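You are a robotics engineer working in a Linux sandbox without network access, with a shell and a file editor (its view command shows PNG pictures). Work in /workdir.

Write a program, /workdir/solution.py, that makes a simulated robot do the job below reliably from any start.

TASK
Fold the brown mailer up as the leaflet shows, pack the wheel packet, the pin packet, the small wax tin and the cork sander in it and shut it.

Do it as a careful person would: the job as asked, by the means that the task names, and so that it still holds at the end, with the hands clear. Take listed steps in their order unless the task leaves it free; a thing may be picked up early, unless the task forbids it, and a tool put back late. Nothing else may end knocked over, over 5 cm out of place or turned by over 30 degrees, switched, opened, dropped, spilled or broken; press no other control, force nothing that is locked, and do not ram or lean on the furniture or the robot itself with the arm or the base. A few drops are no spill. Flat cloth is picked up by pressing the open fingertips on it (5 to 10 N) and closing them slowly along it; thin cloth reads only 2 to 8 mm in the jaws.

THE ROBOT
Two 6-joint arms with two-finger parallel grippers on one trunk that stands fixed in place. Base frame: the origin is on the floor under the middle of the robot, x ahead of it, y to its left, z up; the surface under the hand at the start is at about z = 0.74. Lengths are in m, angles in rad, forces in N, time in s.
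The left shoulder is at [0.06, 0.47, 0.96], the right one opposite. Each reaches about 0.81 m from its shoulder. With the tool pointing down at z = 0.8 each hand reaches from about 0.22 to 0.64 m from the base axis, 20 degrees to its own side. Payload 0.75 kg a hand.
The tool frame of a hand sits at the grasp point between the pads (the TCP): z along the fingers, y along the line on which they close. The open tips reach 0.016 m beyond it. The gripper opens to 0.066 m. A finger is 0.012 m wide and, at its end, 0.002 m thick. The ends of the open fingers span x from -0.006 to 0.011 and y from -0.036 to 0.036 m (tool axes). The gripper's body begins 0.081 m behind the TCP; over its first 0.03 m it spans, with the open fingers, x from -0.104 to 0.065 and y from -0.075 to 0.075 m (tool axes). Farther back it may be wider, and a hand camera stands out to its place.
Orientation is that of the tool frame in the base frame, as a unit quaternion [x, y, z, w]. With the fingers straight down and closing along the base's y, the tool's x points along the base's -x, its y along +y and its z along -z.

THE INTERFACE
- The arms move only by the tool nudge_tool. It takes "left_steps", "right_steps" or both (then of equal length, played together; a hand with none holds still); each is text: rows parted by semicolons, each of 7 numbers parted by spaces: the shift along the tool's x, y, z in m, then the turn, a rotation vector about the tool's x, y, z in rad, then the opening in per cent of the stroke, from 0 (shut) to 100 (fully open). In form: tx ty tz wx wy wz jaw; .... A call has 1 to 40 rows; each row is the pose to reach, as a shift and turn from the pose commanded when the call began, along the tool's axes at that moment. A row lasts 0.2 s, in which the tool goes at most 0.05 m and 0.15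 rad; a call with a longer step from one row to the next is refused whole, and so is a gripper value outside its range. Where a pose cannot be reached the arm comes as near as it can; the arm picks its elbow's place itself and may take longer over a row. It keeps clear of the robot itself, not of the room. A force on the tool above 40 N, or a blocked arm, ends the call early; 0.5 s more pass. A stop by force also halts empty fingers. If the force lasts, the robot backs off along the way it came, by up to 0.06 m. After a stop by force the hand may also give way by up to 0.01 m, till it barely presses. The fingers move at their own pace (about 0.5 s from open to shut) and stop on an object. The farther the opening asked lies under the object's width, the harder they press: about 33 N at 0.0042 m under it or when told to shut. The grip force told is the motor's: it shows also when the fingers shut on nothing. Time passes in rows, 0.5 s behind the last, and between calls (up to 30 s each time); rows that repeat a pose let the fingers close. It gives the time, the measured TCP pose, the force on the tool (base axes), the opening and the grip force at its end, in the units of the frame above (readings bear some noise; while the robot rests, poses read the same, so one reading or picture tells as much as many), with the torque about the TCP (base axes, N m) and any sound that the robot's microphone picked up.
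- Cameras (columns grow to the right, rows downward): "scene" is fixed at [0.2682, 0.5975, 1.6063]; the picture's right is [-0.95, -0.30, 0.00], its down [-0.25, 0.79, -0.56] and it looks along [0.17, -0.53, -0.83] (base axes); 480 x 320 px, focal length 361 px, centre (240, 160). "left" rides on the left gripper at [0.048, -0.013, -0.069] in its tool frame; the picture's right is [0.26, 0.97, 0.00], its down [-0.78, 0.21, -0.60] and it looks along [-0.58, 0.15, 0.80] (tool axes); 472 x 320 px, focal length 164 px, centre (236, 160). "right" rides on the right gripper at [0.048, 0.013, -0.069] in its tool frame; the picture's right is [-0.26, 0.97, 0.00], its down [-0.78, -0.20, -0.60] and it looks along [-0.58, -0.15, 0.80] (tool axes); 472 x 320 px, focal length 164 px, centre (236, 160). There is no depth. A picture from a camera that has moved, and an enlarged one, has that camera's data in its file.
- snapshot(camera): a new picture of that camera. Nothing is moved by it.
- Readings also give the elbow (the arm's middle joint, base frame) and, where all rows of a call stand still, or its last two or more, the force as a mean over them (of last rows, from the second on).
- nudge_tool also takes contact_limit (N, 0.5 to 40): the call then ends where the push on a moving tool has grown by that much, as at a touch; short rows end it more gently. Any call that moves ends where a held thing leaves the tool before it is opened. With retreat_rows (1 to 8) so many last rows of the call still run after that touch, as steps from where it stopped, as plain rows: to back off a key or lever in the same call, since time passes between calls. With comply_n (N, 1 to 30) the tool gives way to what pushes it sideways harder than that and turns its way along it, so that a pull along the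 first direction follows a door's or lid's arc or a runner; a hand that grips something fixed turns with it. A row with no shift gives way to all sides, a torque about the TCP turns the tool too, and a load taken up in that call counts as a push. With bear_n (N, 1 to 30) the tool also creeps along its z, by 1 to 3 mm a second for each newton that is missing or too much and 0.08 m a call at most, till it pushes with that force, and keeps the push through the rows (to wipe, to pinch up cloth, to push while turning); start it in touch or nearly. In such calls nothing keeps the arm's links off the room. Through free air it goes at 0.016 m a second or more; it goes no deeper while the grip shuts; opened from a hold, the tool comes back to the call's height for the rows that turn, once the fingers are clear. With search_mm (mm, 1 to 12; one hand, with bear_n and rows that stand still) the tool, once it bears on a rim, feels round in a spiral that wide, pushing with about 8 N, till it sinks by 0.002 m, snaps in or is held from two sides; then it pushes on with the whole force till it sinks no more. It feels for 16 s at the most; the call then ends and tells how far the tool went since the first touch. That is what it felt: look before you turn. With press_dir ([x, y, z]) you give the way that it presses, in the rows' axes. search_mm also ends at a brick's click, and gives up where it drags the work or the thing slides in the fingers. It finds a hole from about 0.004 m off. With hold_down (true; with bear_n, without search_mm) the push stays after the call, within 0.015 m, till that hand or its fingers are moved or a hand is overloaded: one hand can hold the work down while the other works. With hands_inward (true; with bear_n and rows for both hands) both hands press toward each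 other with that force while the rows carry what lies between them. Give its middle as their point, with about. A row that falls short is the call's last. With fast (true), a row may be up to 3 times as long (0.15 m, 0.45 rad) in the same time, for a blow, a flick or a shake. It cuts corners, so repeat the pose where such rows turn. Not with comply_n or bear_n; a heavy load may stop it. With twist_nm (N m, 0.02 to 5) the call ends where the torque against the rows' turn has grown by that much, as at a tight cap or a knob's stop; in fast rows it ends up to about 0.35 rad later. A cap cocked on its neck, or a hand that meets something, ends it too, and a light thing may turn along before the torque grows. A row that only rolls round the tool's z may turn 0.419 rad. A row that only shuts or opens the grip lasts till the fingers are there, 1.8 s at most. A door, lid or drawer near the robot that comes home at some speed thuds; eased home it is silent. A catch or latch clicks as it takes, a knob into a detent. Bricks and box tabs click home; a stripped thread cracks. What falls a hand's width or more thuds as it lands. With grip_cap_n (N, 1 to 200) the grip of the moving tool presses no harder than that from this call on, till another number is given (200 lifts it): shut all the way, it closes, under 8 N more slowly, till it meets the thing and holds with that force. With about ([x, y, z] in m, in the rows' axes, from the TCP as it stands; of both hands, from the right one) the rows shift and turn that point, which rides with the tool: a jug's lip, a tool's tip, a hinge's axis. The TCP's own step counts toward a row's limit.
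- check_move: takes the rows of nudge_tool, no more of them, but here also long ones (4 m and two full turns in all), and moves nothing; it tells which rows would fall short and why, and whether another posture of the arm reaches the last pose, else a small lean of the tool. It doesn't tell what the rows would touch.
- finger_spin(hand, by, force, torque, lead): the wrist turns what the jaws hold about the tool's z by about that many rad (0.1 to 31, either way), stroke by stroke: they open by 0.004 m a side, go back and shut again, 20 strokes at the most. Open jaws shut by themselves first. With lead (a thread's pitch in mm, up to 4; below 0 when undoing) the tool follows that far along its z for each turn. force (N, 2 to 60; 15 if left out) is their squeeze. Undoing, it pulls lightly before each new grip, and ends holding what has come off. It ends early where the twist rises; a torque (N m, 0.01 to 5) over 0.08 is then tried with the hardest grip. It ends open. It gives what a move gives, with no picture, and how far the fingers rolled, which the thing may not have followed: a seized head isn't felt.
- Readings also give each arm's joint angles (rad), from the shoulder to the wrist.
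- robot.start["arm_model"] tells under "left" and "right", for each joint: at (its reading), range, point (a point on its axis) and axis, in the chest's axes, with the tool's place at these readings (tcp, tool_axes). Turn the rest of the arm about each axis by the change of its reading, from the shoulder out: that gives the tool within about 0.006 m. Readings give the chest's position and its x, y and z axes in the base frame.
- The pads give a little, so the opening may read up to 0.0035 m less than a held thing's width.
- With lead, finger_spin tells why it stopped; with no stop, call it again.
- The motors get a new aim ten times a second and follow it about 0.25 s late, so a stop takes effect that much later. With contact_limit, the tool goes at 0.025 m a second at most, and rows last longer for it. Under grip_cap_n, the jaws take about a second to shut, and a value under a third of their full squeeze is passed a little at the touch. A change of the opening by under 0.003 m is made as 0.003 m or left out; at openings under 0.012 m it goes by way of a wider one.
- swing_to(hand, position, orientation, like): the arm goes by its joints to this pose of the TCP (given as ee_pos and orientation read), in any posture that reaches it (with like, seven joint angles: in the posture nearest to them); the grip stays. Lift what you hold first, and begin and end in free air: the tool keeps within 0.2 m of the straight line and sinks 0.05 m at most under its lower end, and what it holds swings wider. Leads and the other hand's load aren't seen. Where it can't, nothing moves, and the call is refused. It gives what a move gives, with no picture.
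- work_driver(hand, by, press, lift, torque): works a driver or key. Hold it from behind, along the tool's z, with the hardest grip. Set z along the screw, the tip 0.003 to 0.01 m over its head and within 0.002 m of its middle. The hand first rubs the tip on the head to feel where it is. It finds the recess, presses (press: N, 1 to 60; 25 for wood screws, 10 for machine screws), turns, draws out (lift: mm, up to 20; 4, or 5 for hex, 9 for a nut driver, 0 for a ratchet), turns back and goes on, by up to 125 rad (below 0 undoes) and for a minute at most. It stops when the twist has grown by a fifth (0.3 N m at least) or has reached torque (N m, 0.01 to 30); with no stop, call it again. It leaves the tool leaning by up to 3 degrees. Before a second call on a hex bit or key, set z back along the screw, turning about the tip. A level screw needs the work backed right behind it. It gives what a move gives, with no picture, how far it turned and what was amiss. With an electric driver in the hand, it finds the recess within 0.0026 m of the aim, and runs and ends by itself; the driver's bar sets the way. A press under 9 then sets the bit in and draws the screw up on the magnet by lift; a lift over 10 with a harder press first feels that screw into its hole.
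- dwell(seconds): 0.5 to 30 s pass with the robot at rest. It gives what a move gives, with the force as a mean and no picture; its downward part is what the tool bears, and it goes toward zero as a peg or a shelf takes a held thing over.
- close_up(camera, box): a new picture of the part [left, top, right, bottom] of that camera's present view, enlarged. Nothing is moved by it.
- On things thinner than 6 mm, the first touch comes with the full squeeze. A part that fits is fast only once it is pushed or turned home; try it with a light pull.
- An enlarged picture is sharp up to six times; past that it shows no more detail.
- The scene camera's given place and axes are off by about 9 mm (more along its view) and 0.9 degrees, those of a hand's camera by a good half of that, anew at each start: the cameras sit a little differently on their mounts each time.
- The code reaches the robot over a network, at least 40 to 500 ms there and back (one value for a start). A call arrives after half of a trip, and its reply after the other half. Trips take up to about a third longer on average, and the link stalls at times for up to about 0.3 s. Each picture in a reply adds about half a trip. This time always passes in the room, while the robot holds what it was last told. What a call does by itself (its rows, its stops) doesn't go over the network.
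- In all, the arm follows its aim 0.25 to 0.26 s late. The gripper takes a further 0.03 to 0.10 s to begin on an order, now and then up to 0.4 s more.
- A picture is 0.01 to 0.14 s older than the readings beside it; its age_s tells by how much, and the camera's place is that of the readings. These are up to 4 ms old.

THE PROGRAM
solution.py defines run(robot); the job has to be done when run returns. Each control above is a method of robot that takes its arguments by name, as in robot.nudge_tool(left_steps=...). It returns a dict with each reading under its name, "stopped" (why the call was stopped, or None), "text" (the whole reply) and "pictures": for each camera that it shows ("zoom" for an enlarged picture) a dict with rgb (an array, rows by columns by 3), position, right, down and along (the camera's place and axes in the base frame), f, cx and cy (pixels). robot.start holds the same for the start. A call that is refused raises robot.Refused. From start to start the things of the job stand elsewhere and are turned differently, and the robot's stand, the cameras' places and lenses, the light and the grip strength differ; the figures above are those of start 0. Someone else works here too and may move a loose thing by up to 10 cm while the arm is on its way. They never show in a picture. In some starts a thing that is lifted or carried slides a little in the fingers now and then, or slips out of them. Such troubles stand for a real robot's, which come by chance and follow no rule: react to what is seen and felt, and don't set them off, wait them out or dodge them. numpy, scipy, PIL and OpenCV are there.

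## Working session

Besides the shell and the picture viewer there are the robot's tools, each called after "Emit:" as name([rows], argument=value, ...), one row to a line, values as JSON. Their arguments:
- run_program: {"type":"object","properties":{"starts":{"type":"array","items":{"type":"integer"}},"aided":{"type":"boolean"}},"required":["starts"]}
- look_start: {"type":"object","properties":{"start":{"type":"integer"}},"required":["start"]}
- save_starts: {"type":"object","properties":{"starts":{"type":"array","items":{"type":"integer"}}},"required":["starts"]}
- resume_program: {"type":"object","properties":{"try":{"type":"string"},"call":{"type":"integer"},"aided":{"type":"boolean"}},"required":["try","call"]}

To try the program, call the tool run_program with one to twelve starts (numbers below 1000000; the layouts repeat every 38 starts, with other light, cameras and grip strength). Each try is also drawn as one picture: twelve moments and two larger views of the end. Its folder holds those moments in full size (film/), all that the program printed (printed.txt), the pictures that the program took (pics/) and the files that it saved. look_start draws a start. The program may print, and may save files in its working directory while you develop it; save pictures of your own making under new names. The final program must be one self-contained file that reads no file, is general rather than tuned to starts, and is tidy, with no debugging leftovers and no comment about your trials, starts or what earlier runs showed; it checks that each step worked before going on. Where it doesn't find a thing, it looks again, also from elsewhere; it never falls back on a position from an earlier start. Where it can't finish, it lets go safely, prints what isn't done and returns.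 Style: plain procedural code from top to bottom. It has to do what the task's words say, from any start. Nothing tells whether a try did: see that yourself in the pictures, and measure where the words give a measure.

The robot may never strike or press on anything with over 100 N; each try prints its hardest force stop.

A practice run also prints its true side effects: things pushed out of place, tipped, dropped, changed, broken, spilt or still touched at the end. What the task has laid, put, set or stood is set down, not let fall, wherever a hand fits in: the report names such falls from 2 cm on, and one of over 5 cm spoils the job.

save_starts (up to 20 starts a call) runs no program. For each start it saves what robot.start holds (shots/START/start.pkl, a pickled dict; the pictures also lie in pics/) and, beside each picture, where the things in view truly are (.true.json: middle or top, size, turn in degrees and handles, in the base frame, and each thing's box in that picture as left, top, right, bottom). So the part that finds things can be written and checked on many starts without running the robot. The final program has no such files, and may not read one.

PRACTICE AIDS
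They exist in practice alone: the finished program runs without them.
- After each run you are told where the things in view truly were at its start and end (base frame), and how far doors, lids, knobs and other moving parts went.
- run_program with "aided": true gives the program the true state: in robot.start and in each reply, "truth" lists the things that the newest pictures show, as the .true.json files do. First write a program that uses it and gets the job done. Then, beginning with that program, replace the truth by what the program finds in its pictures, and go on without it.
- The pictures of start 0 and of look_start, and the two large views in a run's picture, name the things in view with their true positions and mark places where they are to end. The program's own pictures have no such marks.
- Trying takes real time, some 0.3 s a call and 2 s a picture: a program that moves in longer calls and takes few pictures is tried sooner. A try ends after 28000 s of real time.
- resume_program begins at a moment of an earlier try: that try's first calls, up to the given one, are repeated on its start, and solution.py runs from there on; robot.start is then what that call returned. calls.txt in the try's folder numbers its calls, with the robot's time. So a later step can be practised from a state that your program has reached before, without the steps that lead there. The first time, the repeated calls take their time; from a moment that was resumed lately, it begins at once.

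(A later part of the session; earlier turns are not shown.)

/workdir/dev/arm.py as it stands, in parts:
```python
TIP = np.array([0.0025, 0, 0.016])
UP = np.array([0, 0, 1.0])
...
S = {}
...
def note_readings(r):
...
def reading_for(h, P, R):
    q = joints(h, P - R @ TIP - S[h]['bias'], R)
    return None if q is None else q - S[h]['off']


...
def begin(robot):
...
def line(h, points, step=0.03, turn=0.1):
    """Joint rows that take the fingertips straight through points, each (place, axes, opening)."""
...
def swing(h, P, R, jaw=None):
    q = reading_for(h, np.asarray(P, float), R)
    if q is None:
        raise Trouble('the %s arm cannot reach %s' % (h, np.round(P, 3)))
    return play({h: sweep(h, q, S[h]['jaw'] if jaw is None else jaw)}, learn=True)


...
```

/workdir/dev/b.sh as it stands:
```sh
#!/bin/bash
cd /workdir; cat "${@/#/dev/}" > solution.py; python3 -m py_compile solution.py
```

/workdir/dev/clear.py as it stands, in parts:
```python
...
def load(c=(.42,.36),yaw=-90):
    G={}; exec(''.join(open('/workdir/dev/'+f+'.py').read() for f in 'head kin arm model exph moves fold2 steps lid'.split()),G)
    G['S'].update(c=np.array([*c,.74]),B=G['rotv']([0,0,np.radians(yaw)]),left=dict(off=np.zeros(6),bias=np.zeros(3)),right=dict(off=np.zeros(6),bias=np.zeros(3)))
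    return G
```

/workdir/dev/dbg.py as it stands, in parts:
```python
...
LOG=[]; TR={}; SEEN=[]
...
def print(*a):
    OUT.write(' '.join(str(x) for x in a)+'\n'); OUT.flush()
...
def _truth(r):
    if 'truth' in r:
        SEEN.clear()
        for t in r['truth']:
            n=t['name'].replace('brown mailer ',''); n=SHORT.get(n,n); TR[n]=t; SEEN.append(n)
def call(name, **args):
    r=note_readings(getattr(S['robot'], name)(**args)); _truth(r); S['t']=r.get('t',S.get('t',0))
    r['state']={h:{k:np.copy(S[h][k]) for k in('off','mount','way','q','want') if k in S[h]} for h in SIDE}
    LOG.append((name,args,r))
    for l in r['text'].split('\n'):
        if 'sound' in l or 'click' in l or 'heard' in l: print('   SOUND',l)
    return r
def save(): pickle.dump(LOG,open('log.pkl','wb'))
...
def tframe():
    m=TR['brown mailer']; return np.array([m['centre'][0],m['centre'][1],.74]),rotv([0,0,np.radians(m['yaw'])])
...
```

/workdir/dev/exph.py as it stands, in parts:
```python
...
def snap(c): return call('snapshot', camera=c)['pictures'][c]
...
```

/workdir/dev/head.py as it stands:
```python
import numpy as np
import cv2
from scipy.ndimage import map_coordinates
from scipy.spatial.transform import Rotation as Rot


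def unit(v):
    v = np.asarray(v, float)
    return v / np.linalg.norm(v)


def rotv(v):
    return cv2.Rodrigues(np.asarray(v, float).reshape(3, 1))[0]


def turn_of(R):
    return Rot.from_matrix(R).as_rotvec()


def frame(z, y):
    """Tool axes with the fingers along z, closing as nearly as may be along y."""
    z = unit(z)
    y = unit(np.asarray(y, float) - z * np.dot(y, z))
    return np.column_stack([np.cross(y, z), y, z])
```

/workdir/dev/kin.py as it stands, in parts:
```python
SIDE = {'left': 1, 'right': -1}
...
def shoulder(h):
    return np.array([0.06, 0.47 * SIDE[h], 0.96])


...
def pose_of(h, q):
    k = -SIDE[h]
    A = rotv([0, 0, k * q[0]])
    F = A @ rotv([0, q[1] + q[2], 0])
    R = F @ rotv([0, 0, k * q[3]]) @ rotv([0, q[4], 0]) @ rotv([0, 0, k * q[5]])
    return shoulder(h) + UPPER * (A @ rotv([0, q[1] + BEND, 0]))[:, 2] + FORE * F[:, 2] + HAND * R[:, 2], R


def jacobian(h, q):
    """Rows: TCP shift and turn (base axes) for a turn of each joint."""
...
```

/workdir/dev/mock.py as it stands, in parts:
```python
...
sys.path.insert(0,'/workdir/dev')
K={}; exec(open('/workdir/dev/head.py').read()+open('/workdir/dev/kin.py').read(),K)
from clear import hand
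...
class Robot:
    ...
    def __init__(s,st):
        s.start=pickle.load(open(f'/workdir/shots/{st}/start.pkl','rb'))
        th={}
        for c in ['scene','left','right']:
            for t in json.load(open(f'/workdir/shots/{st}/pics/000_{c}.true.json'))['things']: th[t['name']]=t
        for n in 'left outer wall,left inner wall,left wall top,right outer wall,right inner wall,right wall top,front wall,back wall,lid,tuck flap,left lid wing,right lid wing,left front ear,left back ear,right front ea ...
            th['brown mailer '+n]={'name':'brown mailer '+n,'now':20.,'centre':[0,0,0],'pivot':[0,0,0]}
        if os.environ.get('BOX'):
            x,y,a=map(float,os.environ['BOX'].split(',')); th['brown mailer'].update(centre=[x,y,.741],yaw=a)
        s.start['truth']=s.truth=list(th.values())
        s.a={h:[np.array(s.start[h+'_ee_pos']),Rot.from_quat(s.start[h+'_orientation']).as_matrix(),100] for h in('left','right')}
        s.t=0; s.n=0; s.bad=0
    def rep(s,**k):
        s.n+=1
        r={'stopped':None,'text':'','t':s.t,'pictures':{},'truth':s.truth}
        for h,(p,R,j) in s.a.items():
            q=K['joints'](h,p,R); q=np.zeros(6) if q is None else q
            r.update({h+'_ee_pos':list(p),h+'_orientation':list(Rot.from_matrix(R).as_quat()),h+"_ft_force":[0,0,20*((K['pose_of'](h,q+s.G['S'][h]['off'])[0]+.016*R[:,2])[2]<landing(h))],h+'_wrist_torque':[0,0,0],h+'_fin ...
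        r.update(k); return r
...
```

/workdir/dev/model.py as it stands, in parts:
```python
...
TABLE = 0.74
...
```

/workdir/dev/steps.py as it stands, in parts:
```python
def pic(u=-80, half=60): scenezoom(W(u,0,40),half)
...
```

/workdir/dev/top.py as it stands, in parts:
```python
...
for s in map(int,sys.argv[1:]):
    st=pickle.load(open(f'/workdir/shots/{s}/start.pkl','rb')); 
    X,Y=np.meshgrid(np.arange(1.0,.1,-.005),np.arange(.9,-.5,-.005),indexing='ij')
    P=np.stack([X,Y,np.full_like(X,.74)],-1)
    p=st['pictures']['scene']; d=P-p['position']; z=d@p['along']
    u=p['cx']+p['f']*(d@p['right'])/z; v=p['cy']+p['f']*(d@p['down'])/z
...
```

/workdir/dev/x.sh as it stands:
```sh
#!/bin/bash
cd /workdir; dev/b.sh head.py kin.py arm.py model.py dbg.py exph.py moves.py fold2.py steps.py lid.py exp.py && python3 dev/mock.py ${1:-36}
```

View /tmp/v.png

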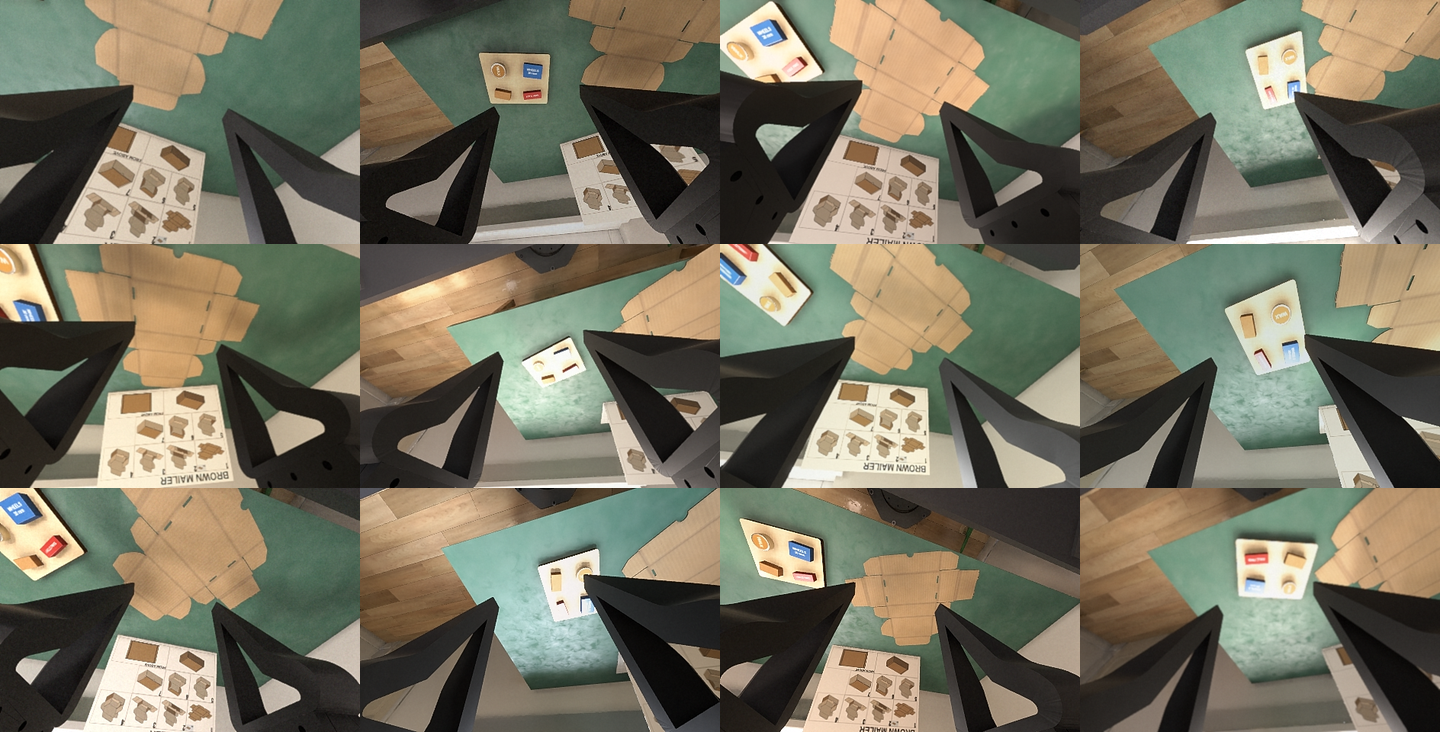

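```bash
cd /workdir; cat dev/top.py | head -20; cat > /tmp/t.py <<'E'
import pickle,json,numpy as np,cv2
exec(open('/workdir/dev/head.py').read()+open('/workdir/dev/kin.py').read())
T=[]
for s in range(38):
    st=pickle.load(open(f'/workdir/shots/{s}/start.pkl','rb')); pic=st['pictures']['scene']
    xs=np.arange(.85,.05,-.004); ys=np.arange(.62,-.4,-.005); X,Y=np.meshgrid(xs,ys,indexing='ij')
    d=np.stack([X,Y,X*0+.74],-1)-pic['position']; z=d@pic['along']
    im=cv2.remap(pic['rgb'],(pic['cx']+pic['f']*(d@pic['right'])/z).astype('f4'),(pic['cy']+pic['f']*(d@pic['down'])/z).astype('f4'),1)
    for x in (.3,.4,.6): cv2.line(im,(0,int((.85-x)/.004)),(90,int((.85-x)/.004)),(255,255,0),1)
    cv2.circle(im,(int((.62-.31)/.005),int((.85-.4)/.004)),2,(255,0,255),-1)
    cv2.putText(im,str(s),(2,14),0,.5,(255,0,0),2); T.append(im)
    e=[np.linalg.norm(pose_of(h,np.delete(st[h+'_joint angles'],2))[0]-st[h+'_ee_pos']) for h in SIDE]
    if max(e)>.0015: print(s,e)
T+=[T[0]*0]*2
cv2.imwrite('/tmp/v.png',np.vstack([np.hstack(T[i:i+8]) for i in range(0,40,8)])[...,::-1])
print({k:v for k,v in st['pictures']['left'].items() if k!='rgb'})
print(set(t['centre'][2] for s in range(38) for t in json.load(open(f'/workdir/shots/{s}/pics/000_scene.true.json'))['things'] if t['name']=='brown mailer'))
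E
python3 /tmp/t.py
```

```text
import pickle,sys,json,numpy as np,cv2
ims=[]
for s in map(int,sys.argv[1:]):
    st=pickle.load(open(f'/workdir/shots/{s}/start.pkl','rb')); 
    X,Y=np.meshgrid(np.arange(1.0,.1,-.005),np.arange(.9,-.5,-.005),indexing='ij')
    P=np.stack([X,Y,np.full_like(X,.74)],-1)
    p=st['pictures']['scene']; d=P-p['position']; z=d@p['along']
    u=p['cx']+p['f']*(d@p['right'])/z; v=p['cy']+p['f']*(d@p['down'])/z
    im=cv2.remap(np.array(p['rgb']),u.astype('f4'),v.astype('f4'),1)
    def px(x,y): return int((.9-y)/.005),int((1-x)/.005)
    cv2.rectangle(im,px(.6,.66),px(.305,.18),(255,0,0),1); cv2.line(im,px(.175,.9),px(.175,-.5),(255,255,0),1)
    cv2.putText(im,str(s),(2,14),0,.5,(255,255,255),1); ims.append(im)
while len(ims)%5: ims.append(ims[0]*0)
cv2.imwrite('/tmp/v.png',np.vstack([np.hstack(ims[i:i+5]) for i in range(0,len(ims),5)])[...,::-1])
{'position': array([0.2899, 0.0946, 1.0603]), 'right': array([-0.2556,  0.9667,  0.0123]), 'down': array([0.7797, 0.1985, 0.5938]), 'along': array([ 0.5716,  0.1614, -0.8045]), 'f': 163.7, 'cx': 236.0, 'cy': 160.0, 'age_s': 0.047}
{0.741}
```

View /tmp/v.png

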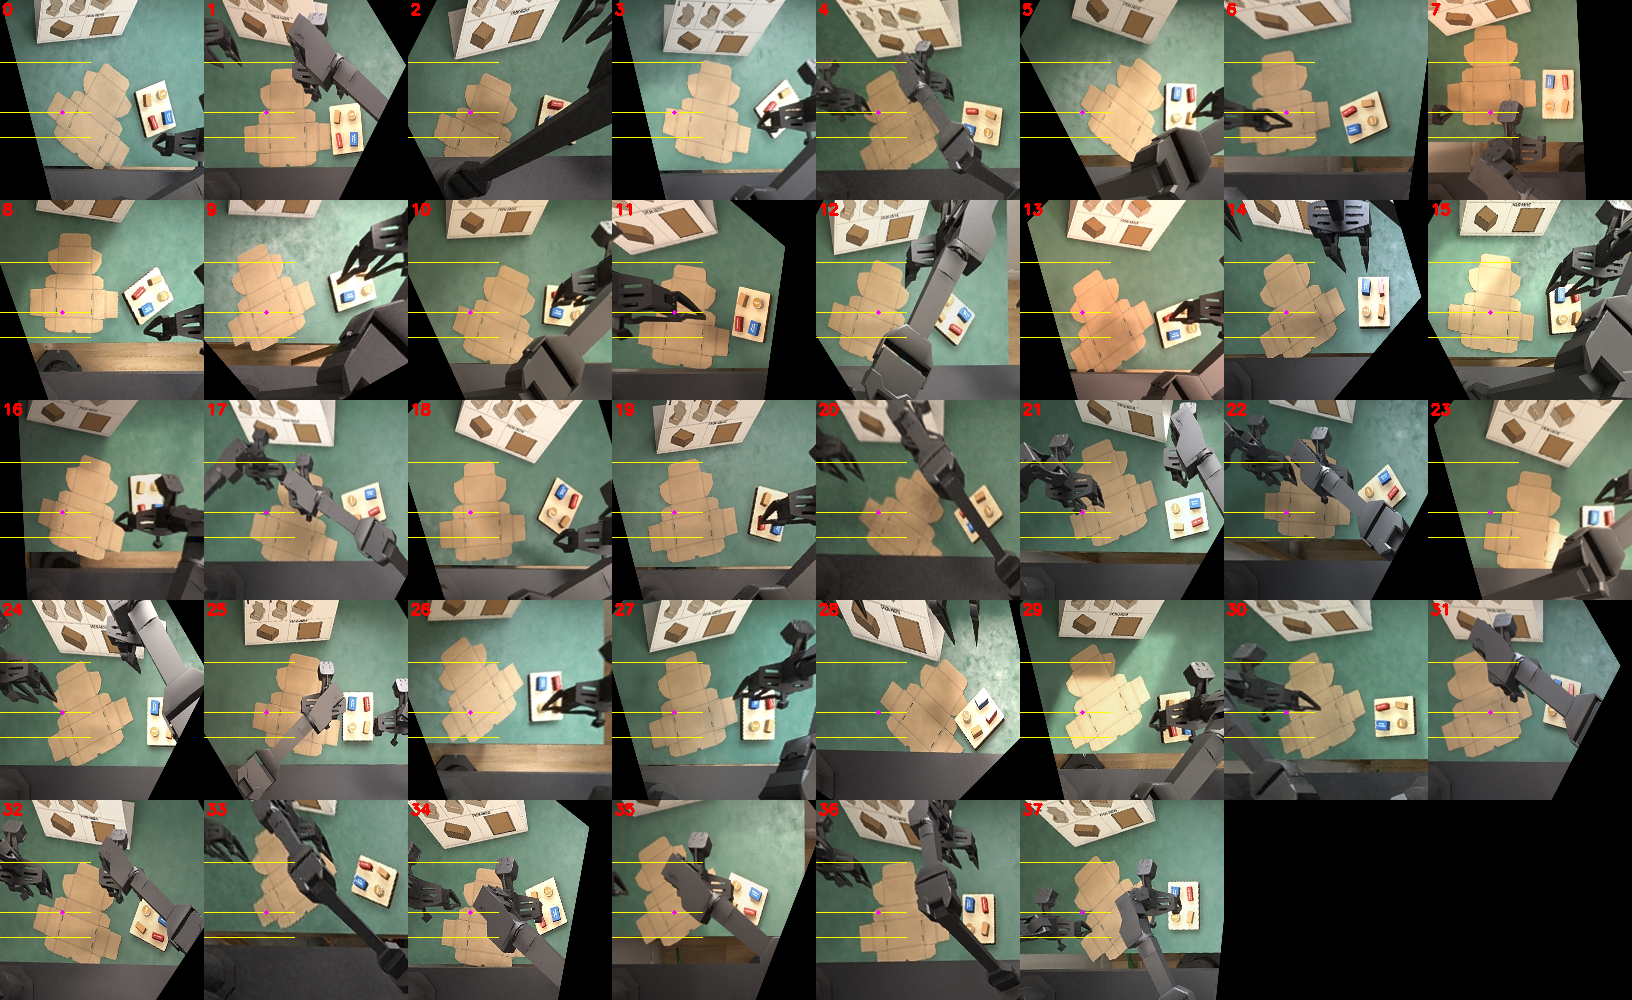

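```bash
cd /workdir; cat > dev/view.py <<'E'


def mount_camera(h, picture):
    """Note where a hand's camera sits on the tool, and the ray that passes just clear of the fingers."""
    a = S[h]
    a['lens'] = a['R'].T @ (picture['position'] - a['p'])
    a['ray'] = a['R'].T @ unit(picture['along'] - 0.33 * picture['down'])


def view_pose(h, target, azimuth, tilt, distance, spin):
    """The fingertips' pose that aims the hand's camera at the target; the angles count from the arm's own direction."""
    a = S[h]
    out = rotv(UP * np.radians(azimuth * SIDE[h])) @ unit((target - shoulder(h)) * [1, 1, 0])
    d = out * np.sin(np.radians(tilt)) - UP * np.cos(np.radians(tilt))
    R = frame(d, np.cross(UP, target - shoulder(h))) @ rotv([0, 0, np.radians(spin * SIDE[h])]) @ frame(a['ray'], [0, 1, 0]).T
    return target - d * distance + R @ (TIP - a['lens']), R


def easy(h, P, R):
    """Whether the arm takes this pose well inside its joints' ranges, and short of the leaflet."""
    q = reading_for(h, P, R)
    wrist = P - R[:, 2] * 0.216
    return (q is not None and 0.3 < q[4] < 2.1 and abs(q[3]) < 2.6 and abs(q[5]) < 2.9 and q[1] < 1.1 and 0.45 < q[2] < 2.9
            and max(X[0] - 0.4 * (X[2] - TABLE) for X in (P, wrist, P - R @ [0.11, 0, 0.13])) < 0.56)
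E
cat > /tmp/d.py <<'E'
import pickle,json,numpy as np,itertools
exec(''.join(open('/workdir/dev/'+f+'.py').read() for f in 'head kin arm model view'.split()))
np.set_printoptions(precision=2,suppress=True,linewidth=150)
C=[];P0={'left':[],'right':[]}
for s in range(38):
    st=pickle.load(open(f'/workdir/shots/{s}/start.pkl','rb'))
    m=[t for t in json.load(open(f'/workdir/shots/{s}/pics/000_scene.true.json'))['things'] if t['name']=='brown mailer']
    if m: C.append(np.array(m[0]['centre']))
    for h in SIDE: P0[h].append(st[h+'_ee_pos']+[st[h+'_joint angles'][6],st[h+'_finger_gap']])
for h in SIDE:
    print(h,np.min(P0[h],0),np.max(P0[h],0))
    S[h]=dict(off=np.zeros(6),bias=np.zeros(3))
note_readings(st)
for h in SIDE: mount_camera(h,st['pictures'][h])
C=np.array(C); Cs=np.clip(C,[.33,.14,0],[.40,.24,1])
def rowJ(h,q,T):
    # twist of the camera about target T (mm, mm per 200mm) for: 6 offsets, mount 6, blank 3
    p,R=pose_of(h,q); J=jacobian(h,q); cam=p+R@S[h]['lens']
    def tw(v,w,at): return np.r_[v+np.cross(w,T-at),w*.15]
    cols=[tw(J[:3,j],J[3:,j],p) for j in range(6)]+[tw(R[:,k],np.zeros(3),cam) for k in range(3)]+[tw(np.zeros(3),R[:,k],cam) for k in range(3)]
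    cols+=[tw(np.eye(3)[0],np.zeros(3),T),tw(np.eye(3)[1],np.zeros(3),T),tw(np.zeros(3),UP,T)]
    return np.array(cols).T
rng=np.random.default_rng(0)
for h,n in (('left',9),('right',6)):
    T=np.array([.37,.2,.74]) if h=='left' else np.array([.36,.10,.74])
    cand=[]
    for c in itertools.product(range(-180,180,30),(0,20,35,50),(.24,.3,.38),range(-150,151,30)):
        if c[1]==0 and c[0]: continue
        Ts=[np.array([x,y,.74]) for x in(.33,.40) for y in ((.14,.26) if h=='left' else (.04,.14))]
        ps=[view_pose(h,t,*c) for t in Ts]
        if all(easy(h,*p) and p[0][2]>.87 and (p[0]-p[1]@[.11,0,.13])[2]>.9 for p in ps): cand.append(c)
    Js=[rowJ(h,reading_for(h,*view_pose(h,T,*c)),T) for c in cand]
    test=[]
    while len(test)<80:
        t=T+rng.uniform([-.05,0,0],[.1,.18,.1]) if h=='left' else T+rng.uniform([-.08,-.38,0],[.12,.05,.05])
        R=rotv(UP*rng.uniform(-3,3))@rotv([0,rng.uniform(0,.9),0])@frame(-UP,[0,1,0])@rotv(UP*rng.uniform(-3,3))
        if easy(h,t,R):
            J=rowJ(h,reading_for(h,t,R),t if h=='right' else T); J[:,6:12]=0
            if h=='right': J[:,12:]=0; J[:,0]=0
            test.append(J)
    Q=sum(J.T@J for J in test)/80
    H0=np.diag(1/np.array([.06]*6+[.005]*3+[.01]*3+([1,1,1] if h=='left' else [.001,.001,.005]))**2)
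    sel=[]
    def cost(sel): return np.sqrt(np.trace(Q@np.linalg.inv(H0+sum(Js[i].T@Js[i] for i in sel)/.001**2)))*1000
    for k in range(n):
        sel.append(min(range(len(cand)),key=lambda i:cost(sel+[i])+9*(i in sel)))
    for rep in range(2):
        for k in range(n): sel[k]=min(range(len(cand)),key=lambda i:cost(sel[:k]+[i]+sel[k+1:])+9*(i in sel[:k]+sel[k+1:]))
    print(h,len(cand),cost(sel))
    for i in sorted(sel,key=lambda i:cand[i][3]): P,R=view_pose(h,T,*cand[i]); print(cand[i],P,reading_for(h,P,R))
E
python3 /tmp/d.py
```

```text
left [0.27 0.04 0.97 0.47 0.07] [0.45 0.3  1.08 1.08 0.07]
right [ 0.27 -0.34  0.97  0.34  0.07] [ 0.42 -0.03  1.08  1.09  0.07]
left 449 2.1442723190448425
(30, 50, 0.38, -120) [0.15 0.26 0.92] [ 2.08 -0.38  2.85 -1.23  1.14 -1.97]
(-150, 20, 0.24, -90) [0.42 0.21 0.87] [0.43 0.65 1.28 0.4  1.57 1.28]
(90, 50, 0.3, -60) [0.28 0.09 0.88] [ 1.25  0.62  1.29 -0.43  1.61  1.68]
(-60, 50, 0.3, -30) [0.42 0.35 0.87] [-0.05  0.59  1.62  0.69  1.6  -0.84]
(0, 50, 0.38, 30) [0.21 0.33 0.94] [ 0.97 -0.89  2.72 -0.31  0.81 -0.08]
(-90, 50, 0.3, 90) [0.47 0.31 0.88] [ 0.18  0.62  1.3   0.43  1.6  -2.23]
(-30, 50, 0.38, 120) [0.28 0.4  0.92] [-0.45 -0.6   2.82  1.12  0.97  2.29]
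(-30, 50, 0.38, 150) [0.28 0.4  0.92] [-0.65 -0.36  2.84  1.23  1.15  1.41]
(90, 50, 0.38, 150) [0.21 0.04 0.91] [ 1.59  0.83  1.12 -0.88  1.89 -1.85]
right 149 1.8665611792288523
(-60, 35, 0.38, -150) [ 0.44 -0.05  0.96] [0.54 0.57 1.27 0.92 1.22 1.73]
(60, 50, 0.38, -150) [0.14 0.08 0.91] [ 1.77  0.62  1.46 -1.16  1.18 -2.37]
(0, 50, 0.38, -120) [ 0.27 -0.11  0.91] [ 0.82  0.05  2.51  2.31  0.65 -0.45]
(-30, 50, 0.38, -60) [ 0.39 -0.12  0.92] [ 0.45  0.47  1.63  1.01  1.26 -0.37]
(60, 50, 0.3, -60) [0.22 0.08 0.88] [ 1.49  0.68  1.2  -0.63  1.11  1.83]
(0, 50, 0.3, 30) [ 0.29 -0.03  0.88] [ 1.15  0.27  1.88 -0.28  0.44 -0.22]
```

```bash
cd /workdir; sed -i 's/(0,20,35,50),(.24,.3,.38)/(0,20,40),(.26,.32,.38)/; s/p\[0\]\[2\]>.87 and/p[0][2]>.865 and p[0][0]>.21 and (p[0][1]>.03 if h=="left" else p[0][1]<.1) and reading_for(h,*p)[2]<2.75 and/' /tmp/d.py; python3 /tmp/d.py | tail -17
```

```text
left 361 2.1803687880537526
(-120, 40, 0.26, -150) [0.46 0.25 0.87] [0.25 0.64 1.36 0.57 1.49 2.22]
(-30, 40, 0.38, -150) [0.3  0.38 0.95] [-0.46 -0.27  2.6   1.11  1.25  0.71]
(60, 40, 0.26, -120) [0.27 0.18 0.87] [ 1.32  0.04  2.38 -1.11  0.73 -2.72]
(-60, 40, 0.32, -60) [0.41 0.35 0.9 ] [-0.06  0.47  1.68  0.73  1.6  -0.18]
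(90, 40, 0.26, -30) [0.32 0.12 0.87] [ 1.1   0.65  1.27 -0.33  1.63  1.02]
(-90, 40, 0.26, 60) [0.44 0.26 0.87] [ 0.34  0.64  1.28  0.33  1.62 -1.57]
(0, 40, 0.26, 60) [0.29 0.25 0.87] [ 0.99 -0.16  2.48 -0.72  0.54 -0.13]
(120, 20, 0.26, 90) [0.35 0.13 0.89] [ 1.09  0.71  1.17 -0.48  1.73 -1.22]
(-30, 40, 0.38, 90) [0.3  0.36 0.97] [ 0.22 -0.62  2.5   0.37  0.81 -2.29]
right 100 1.9416064856461535
(-60, 40, 0.38, -150) [ 0.45 -0.07  0.95] [0.47 0.62 1.29 1.03 1.26 1.59]
(0, 40, 0.38, -120) [ 0.28 -0.08  0.95] [ 0.87 -0.01  2.26  1.54  0.4   0.43]
(-30, 40, 0.26, -30) [0.38 0.   0.87] [ 0.75  0.75  1.14  0.68  1.2  -0.28]
(30, 40, 0.32, 30) [0.24 0.04 0.92] [ 1.41  0.58  1.22 -0.5   1.24  0.1 ]
(30, 20, 0.38, 150) [0.26 0.05 1.  ] [ 1.4   0.39  1.33 -0.61  1.09 -2.07]
(0, 40, 0.38, 150) [ 0.26 -0.06  0.95] [ 1.3  -0.01  2.26 -1.56  0.39 -0.95]
```

```bash
cd /workdir; sed -i 's/model.py dbg.py/model.py view.py dbg.py/' dev/x.sh; sed -i "s/'head kin arm model exph/'head kin arm model view exph/" dev/clear.py
cat >> dev/view.py <<'E'


ROUND = {  # azimuth, tilt, distance and spin of the views that calibrate each arm
    'left': [(-30, 40, 0.38, -150), (-120, 40, 0.26, -150), (90, 40, 0.26, -30), (-60, 40, 0.32, -60), (0, 40, 0.26, 60),
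             (120, 20, 0.26, 90), (-90, 40, 0.26, 60), (-30, 40, 0.38, 90), (60, 40, 0.26, -120)],
    'right': [(30, 40, 0.32, 30), (-30, 40, 0.26, -30), (0, 40, 0.38, -120), (-60, 40, 0.38, -150), (0, 40, 0.38, 150), (30, 20, 0.38, 150)]}


def rest(h):
    P = np.array([0.33, 0.42 * SIDE[h], 1.0])
    swing(h, P, frame(-UP, np.cross(UP, P - shoulder(h))), 100)
E
cat > dev/exp.py <<'E'
def shot(h,T,c,tag):
    P,R=view_pose(h,T,*c)
    if not easy(h,P,R): print('skip',h,c); return
    swing(h,P,R,100); call('dwell',seconds=.5); snap(h); LOG[-1][2]['tag']=tag
def run(robot):
    LOG.append(('start',{},robot.start))
    _truth(robot.start); begin(robot); S['mock']='G' in vars(robot)
    try:
        for h in SIDE: mount_camera(h,robot.start['pictures'][h])
        rest('right'); rest('left'); snap('scene')
        shot('left',np.array([.38,.2,.74]),(0,0,.42,0),'over')
        c,B=tframe(); S['c'],S['B']=c,B
        T=np.clip(c+B[:,1]*.03,[.33,.14,0],[.40,.26,1])
        for v in ROUND['left']: shot('left',T,v,'cal')
        rest('left')
        for v in ROUND['right']: shot('right',T-[0,.1,0],v,'cal')
        shot('right',np.array([.40,-.12,.74]),(0,5,.38,0),'goods')
        G=np.array(TR['goods board']['centre'])
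        for s in (-100,100): shot('right',G,(0,20,.28,s),'goods')
        for n,s in zip(('wheel packet','pin packet','small wax tin','cork sander'),(0,60,-60,0)): shot('right',np.array(TR[n]['centre']),(0,20,.17,s),n)
    except Trouble as e: print('TROUBLE',e)
    finally:
        save()
E
dev/x.sh 7; python3 dev/mock.py 28 12 26;  cat /tmp/mock/out.txt
```

```text
ok 7 71 calls 125 s
ok 28 74 calls 140 s
ok 12 77 calls 139 s
ok 26 68 calls 123 s
skip left (0, 0, 0.42, 0)
skip right (-30, 40, 0.26, -30)
skip right (0, 5, 0.38, 0)
skip right (0, 20, 0.17, 0)
```

```bash
cd /workdir; sed -i 's/(0,0,.42,0)/(0,17,.42,0)/; s/(0,5,.38,0)/(0,20,.38,0)/; s/(0,20,.17,s)/(0,28,.17,s)/' dev/exp.py; for s in 7 12 26 9 28 0; do dev/x.sh $s; cat /tmp/mock/out.txt; done
```

```text
ok 7 74 calls 130 s
skip right (-30, 40, 0.26, -30)
skip right (0, 28, 0.17, 0)
ok 12 80 calls 141 s
ok 26 77 calls 134 s
skip right (-30, 40, 0.26, -30)
skip right (-30, 40, 0.26, -30)
ok 28 80 calls 145 s
ok 0 80 calls 143 sTraceback (most recent call last):
  File "/workdir/dev/mock.py", line 94, in <module>
    r=Robot(int(st)); r.G={}; exec(compile(open('/workdir/solution.py').read(),'/workdir/solution.py','exec'),r.G); r.G['run'](r); print('ok',st,r.n,'calls',round(r.t),'s')
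                                                                                                                    ~~~~~~~~~~^^^
  File "/workdir/solution.py", line 811, in run
    G=np.array(TR['goods board']['centre'])
               ~~^^^^^^^^^^^^^^^
KeyError: 'goods board'
```

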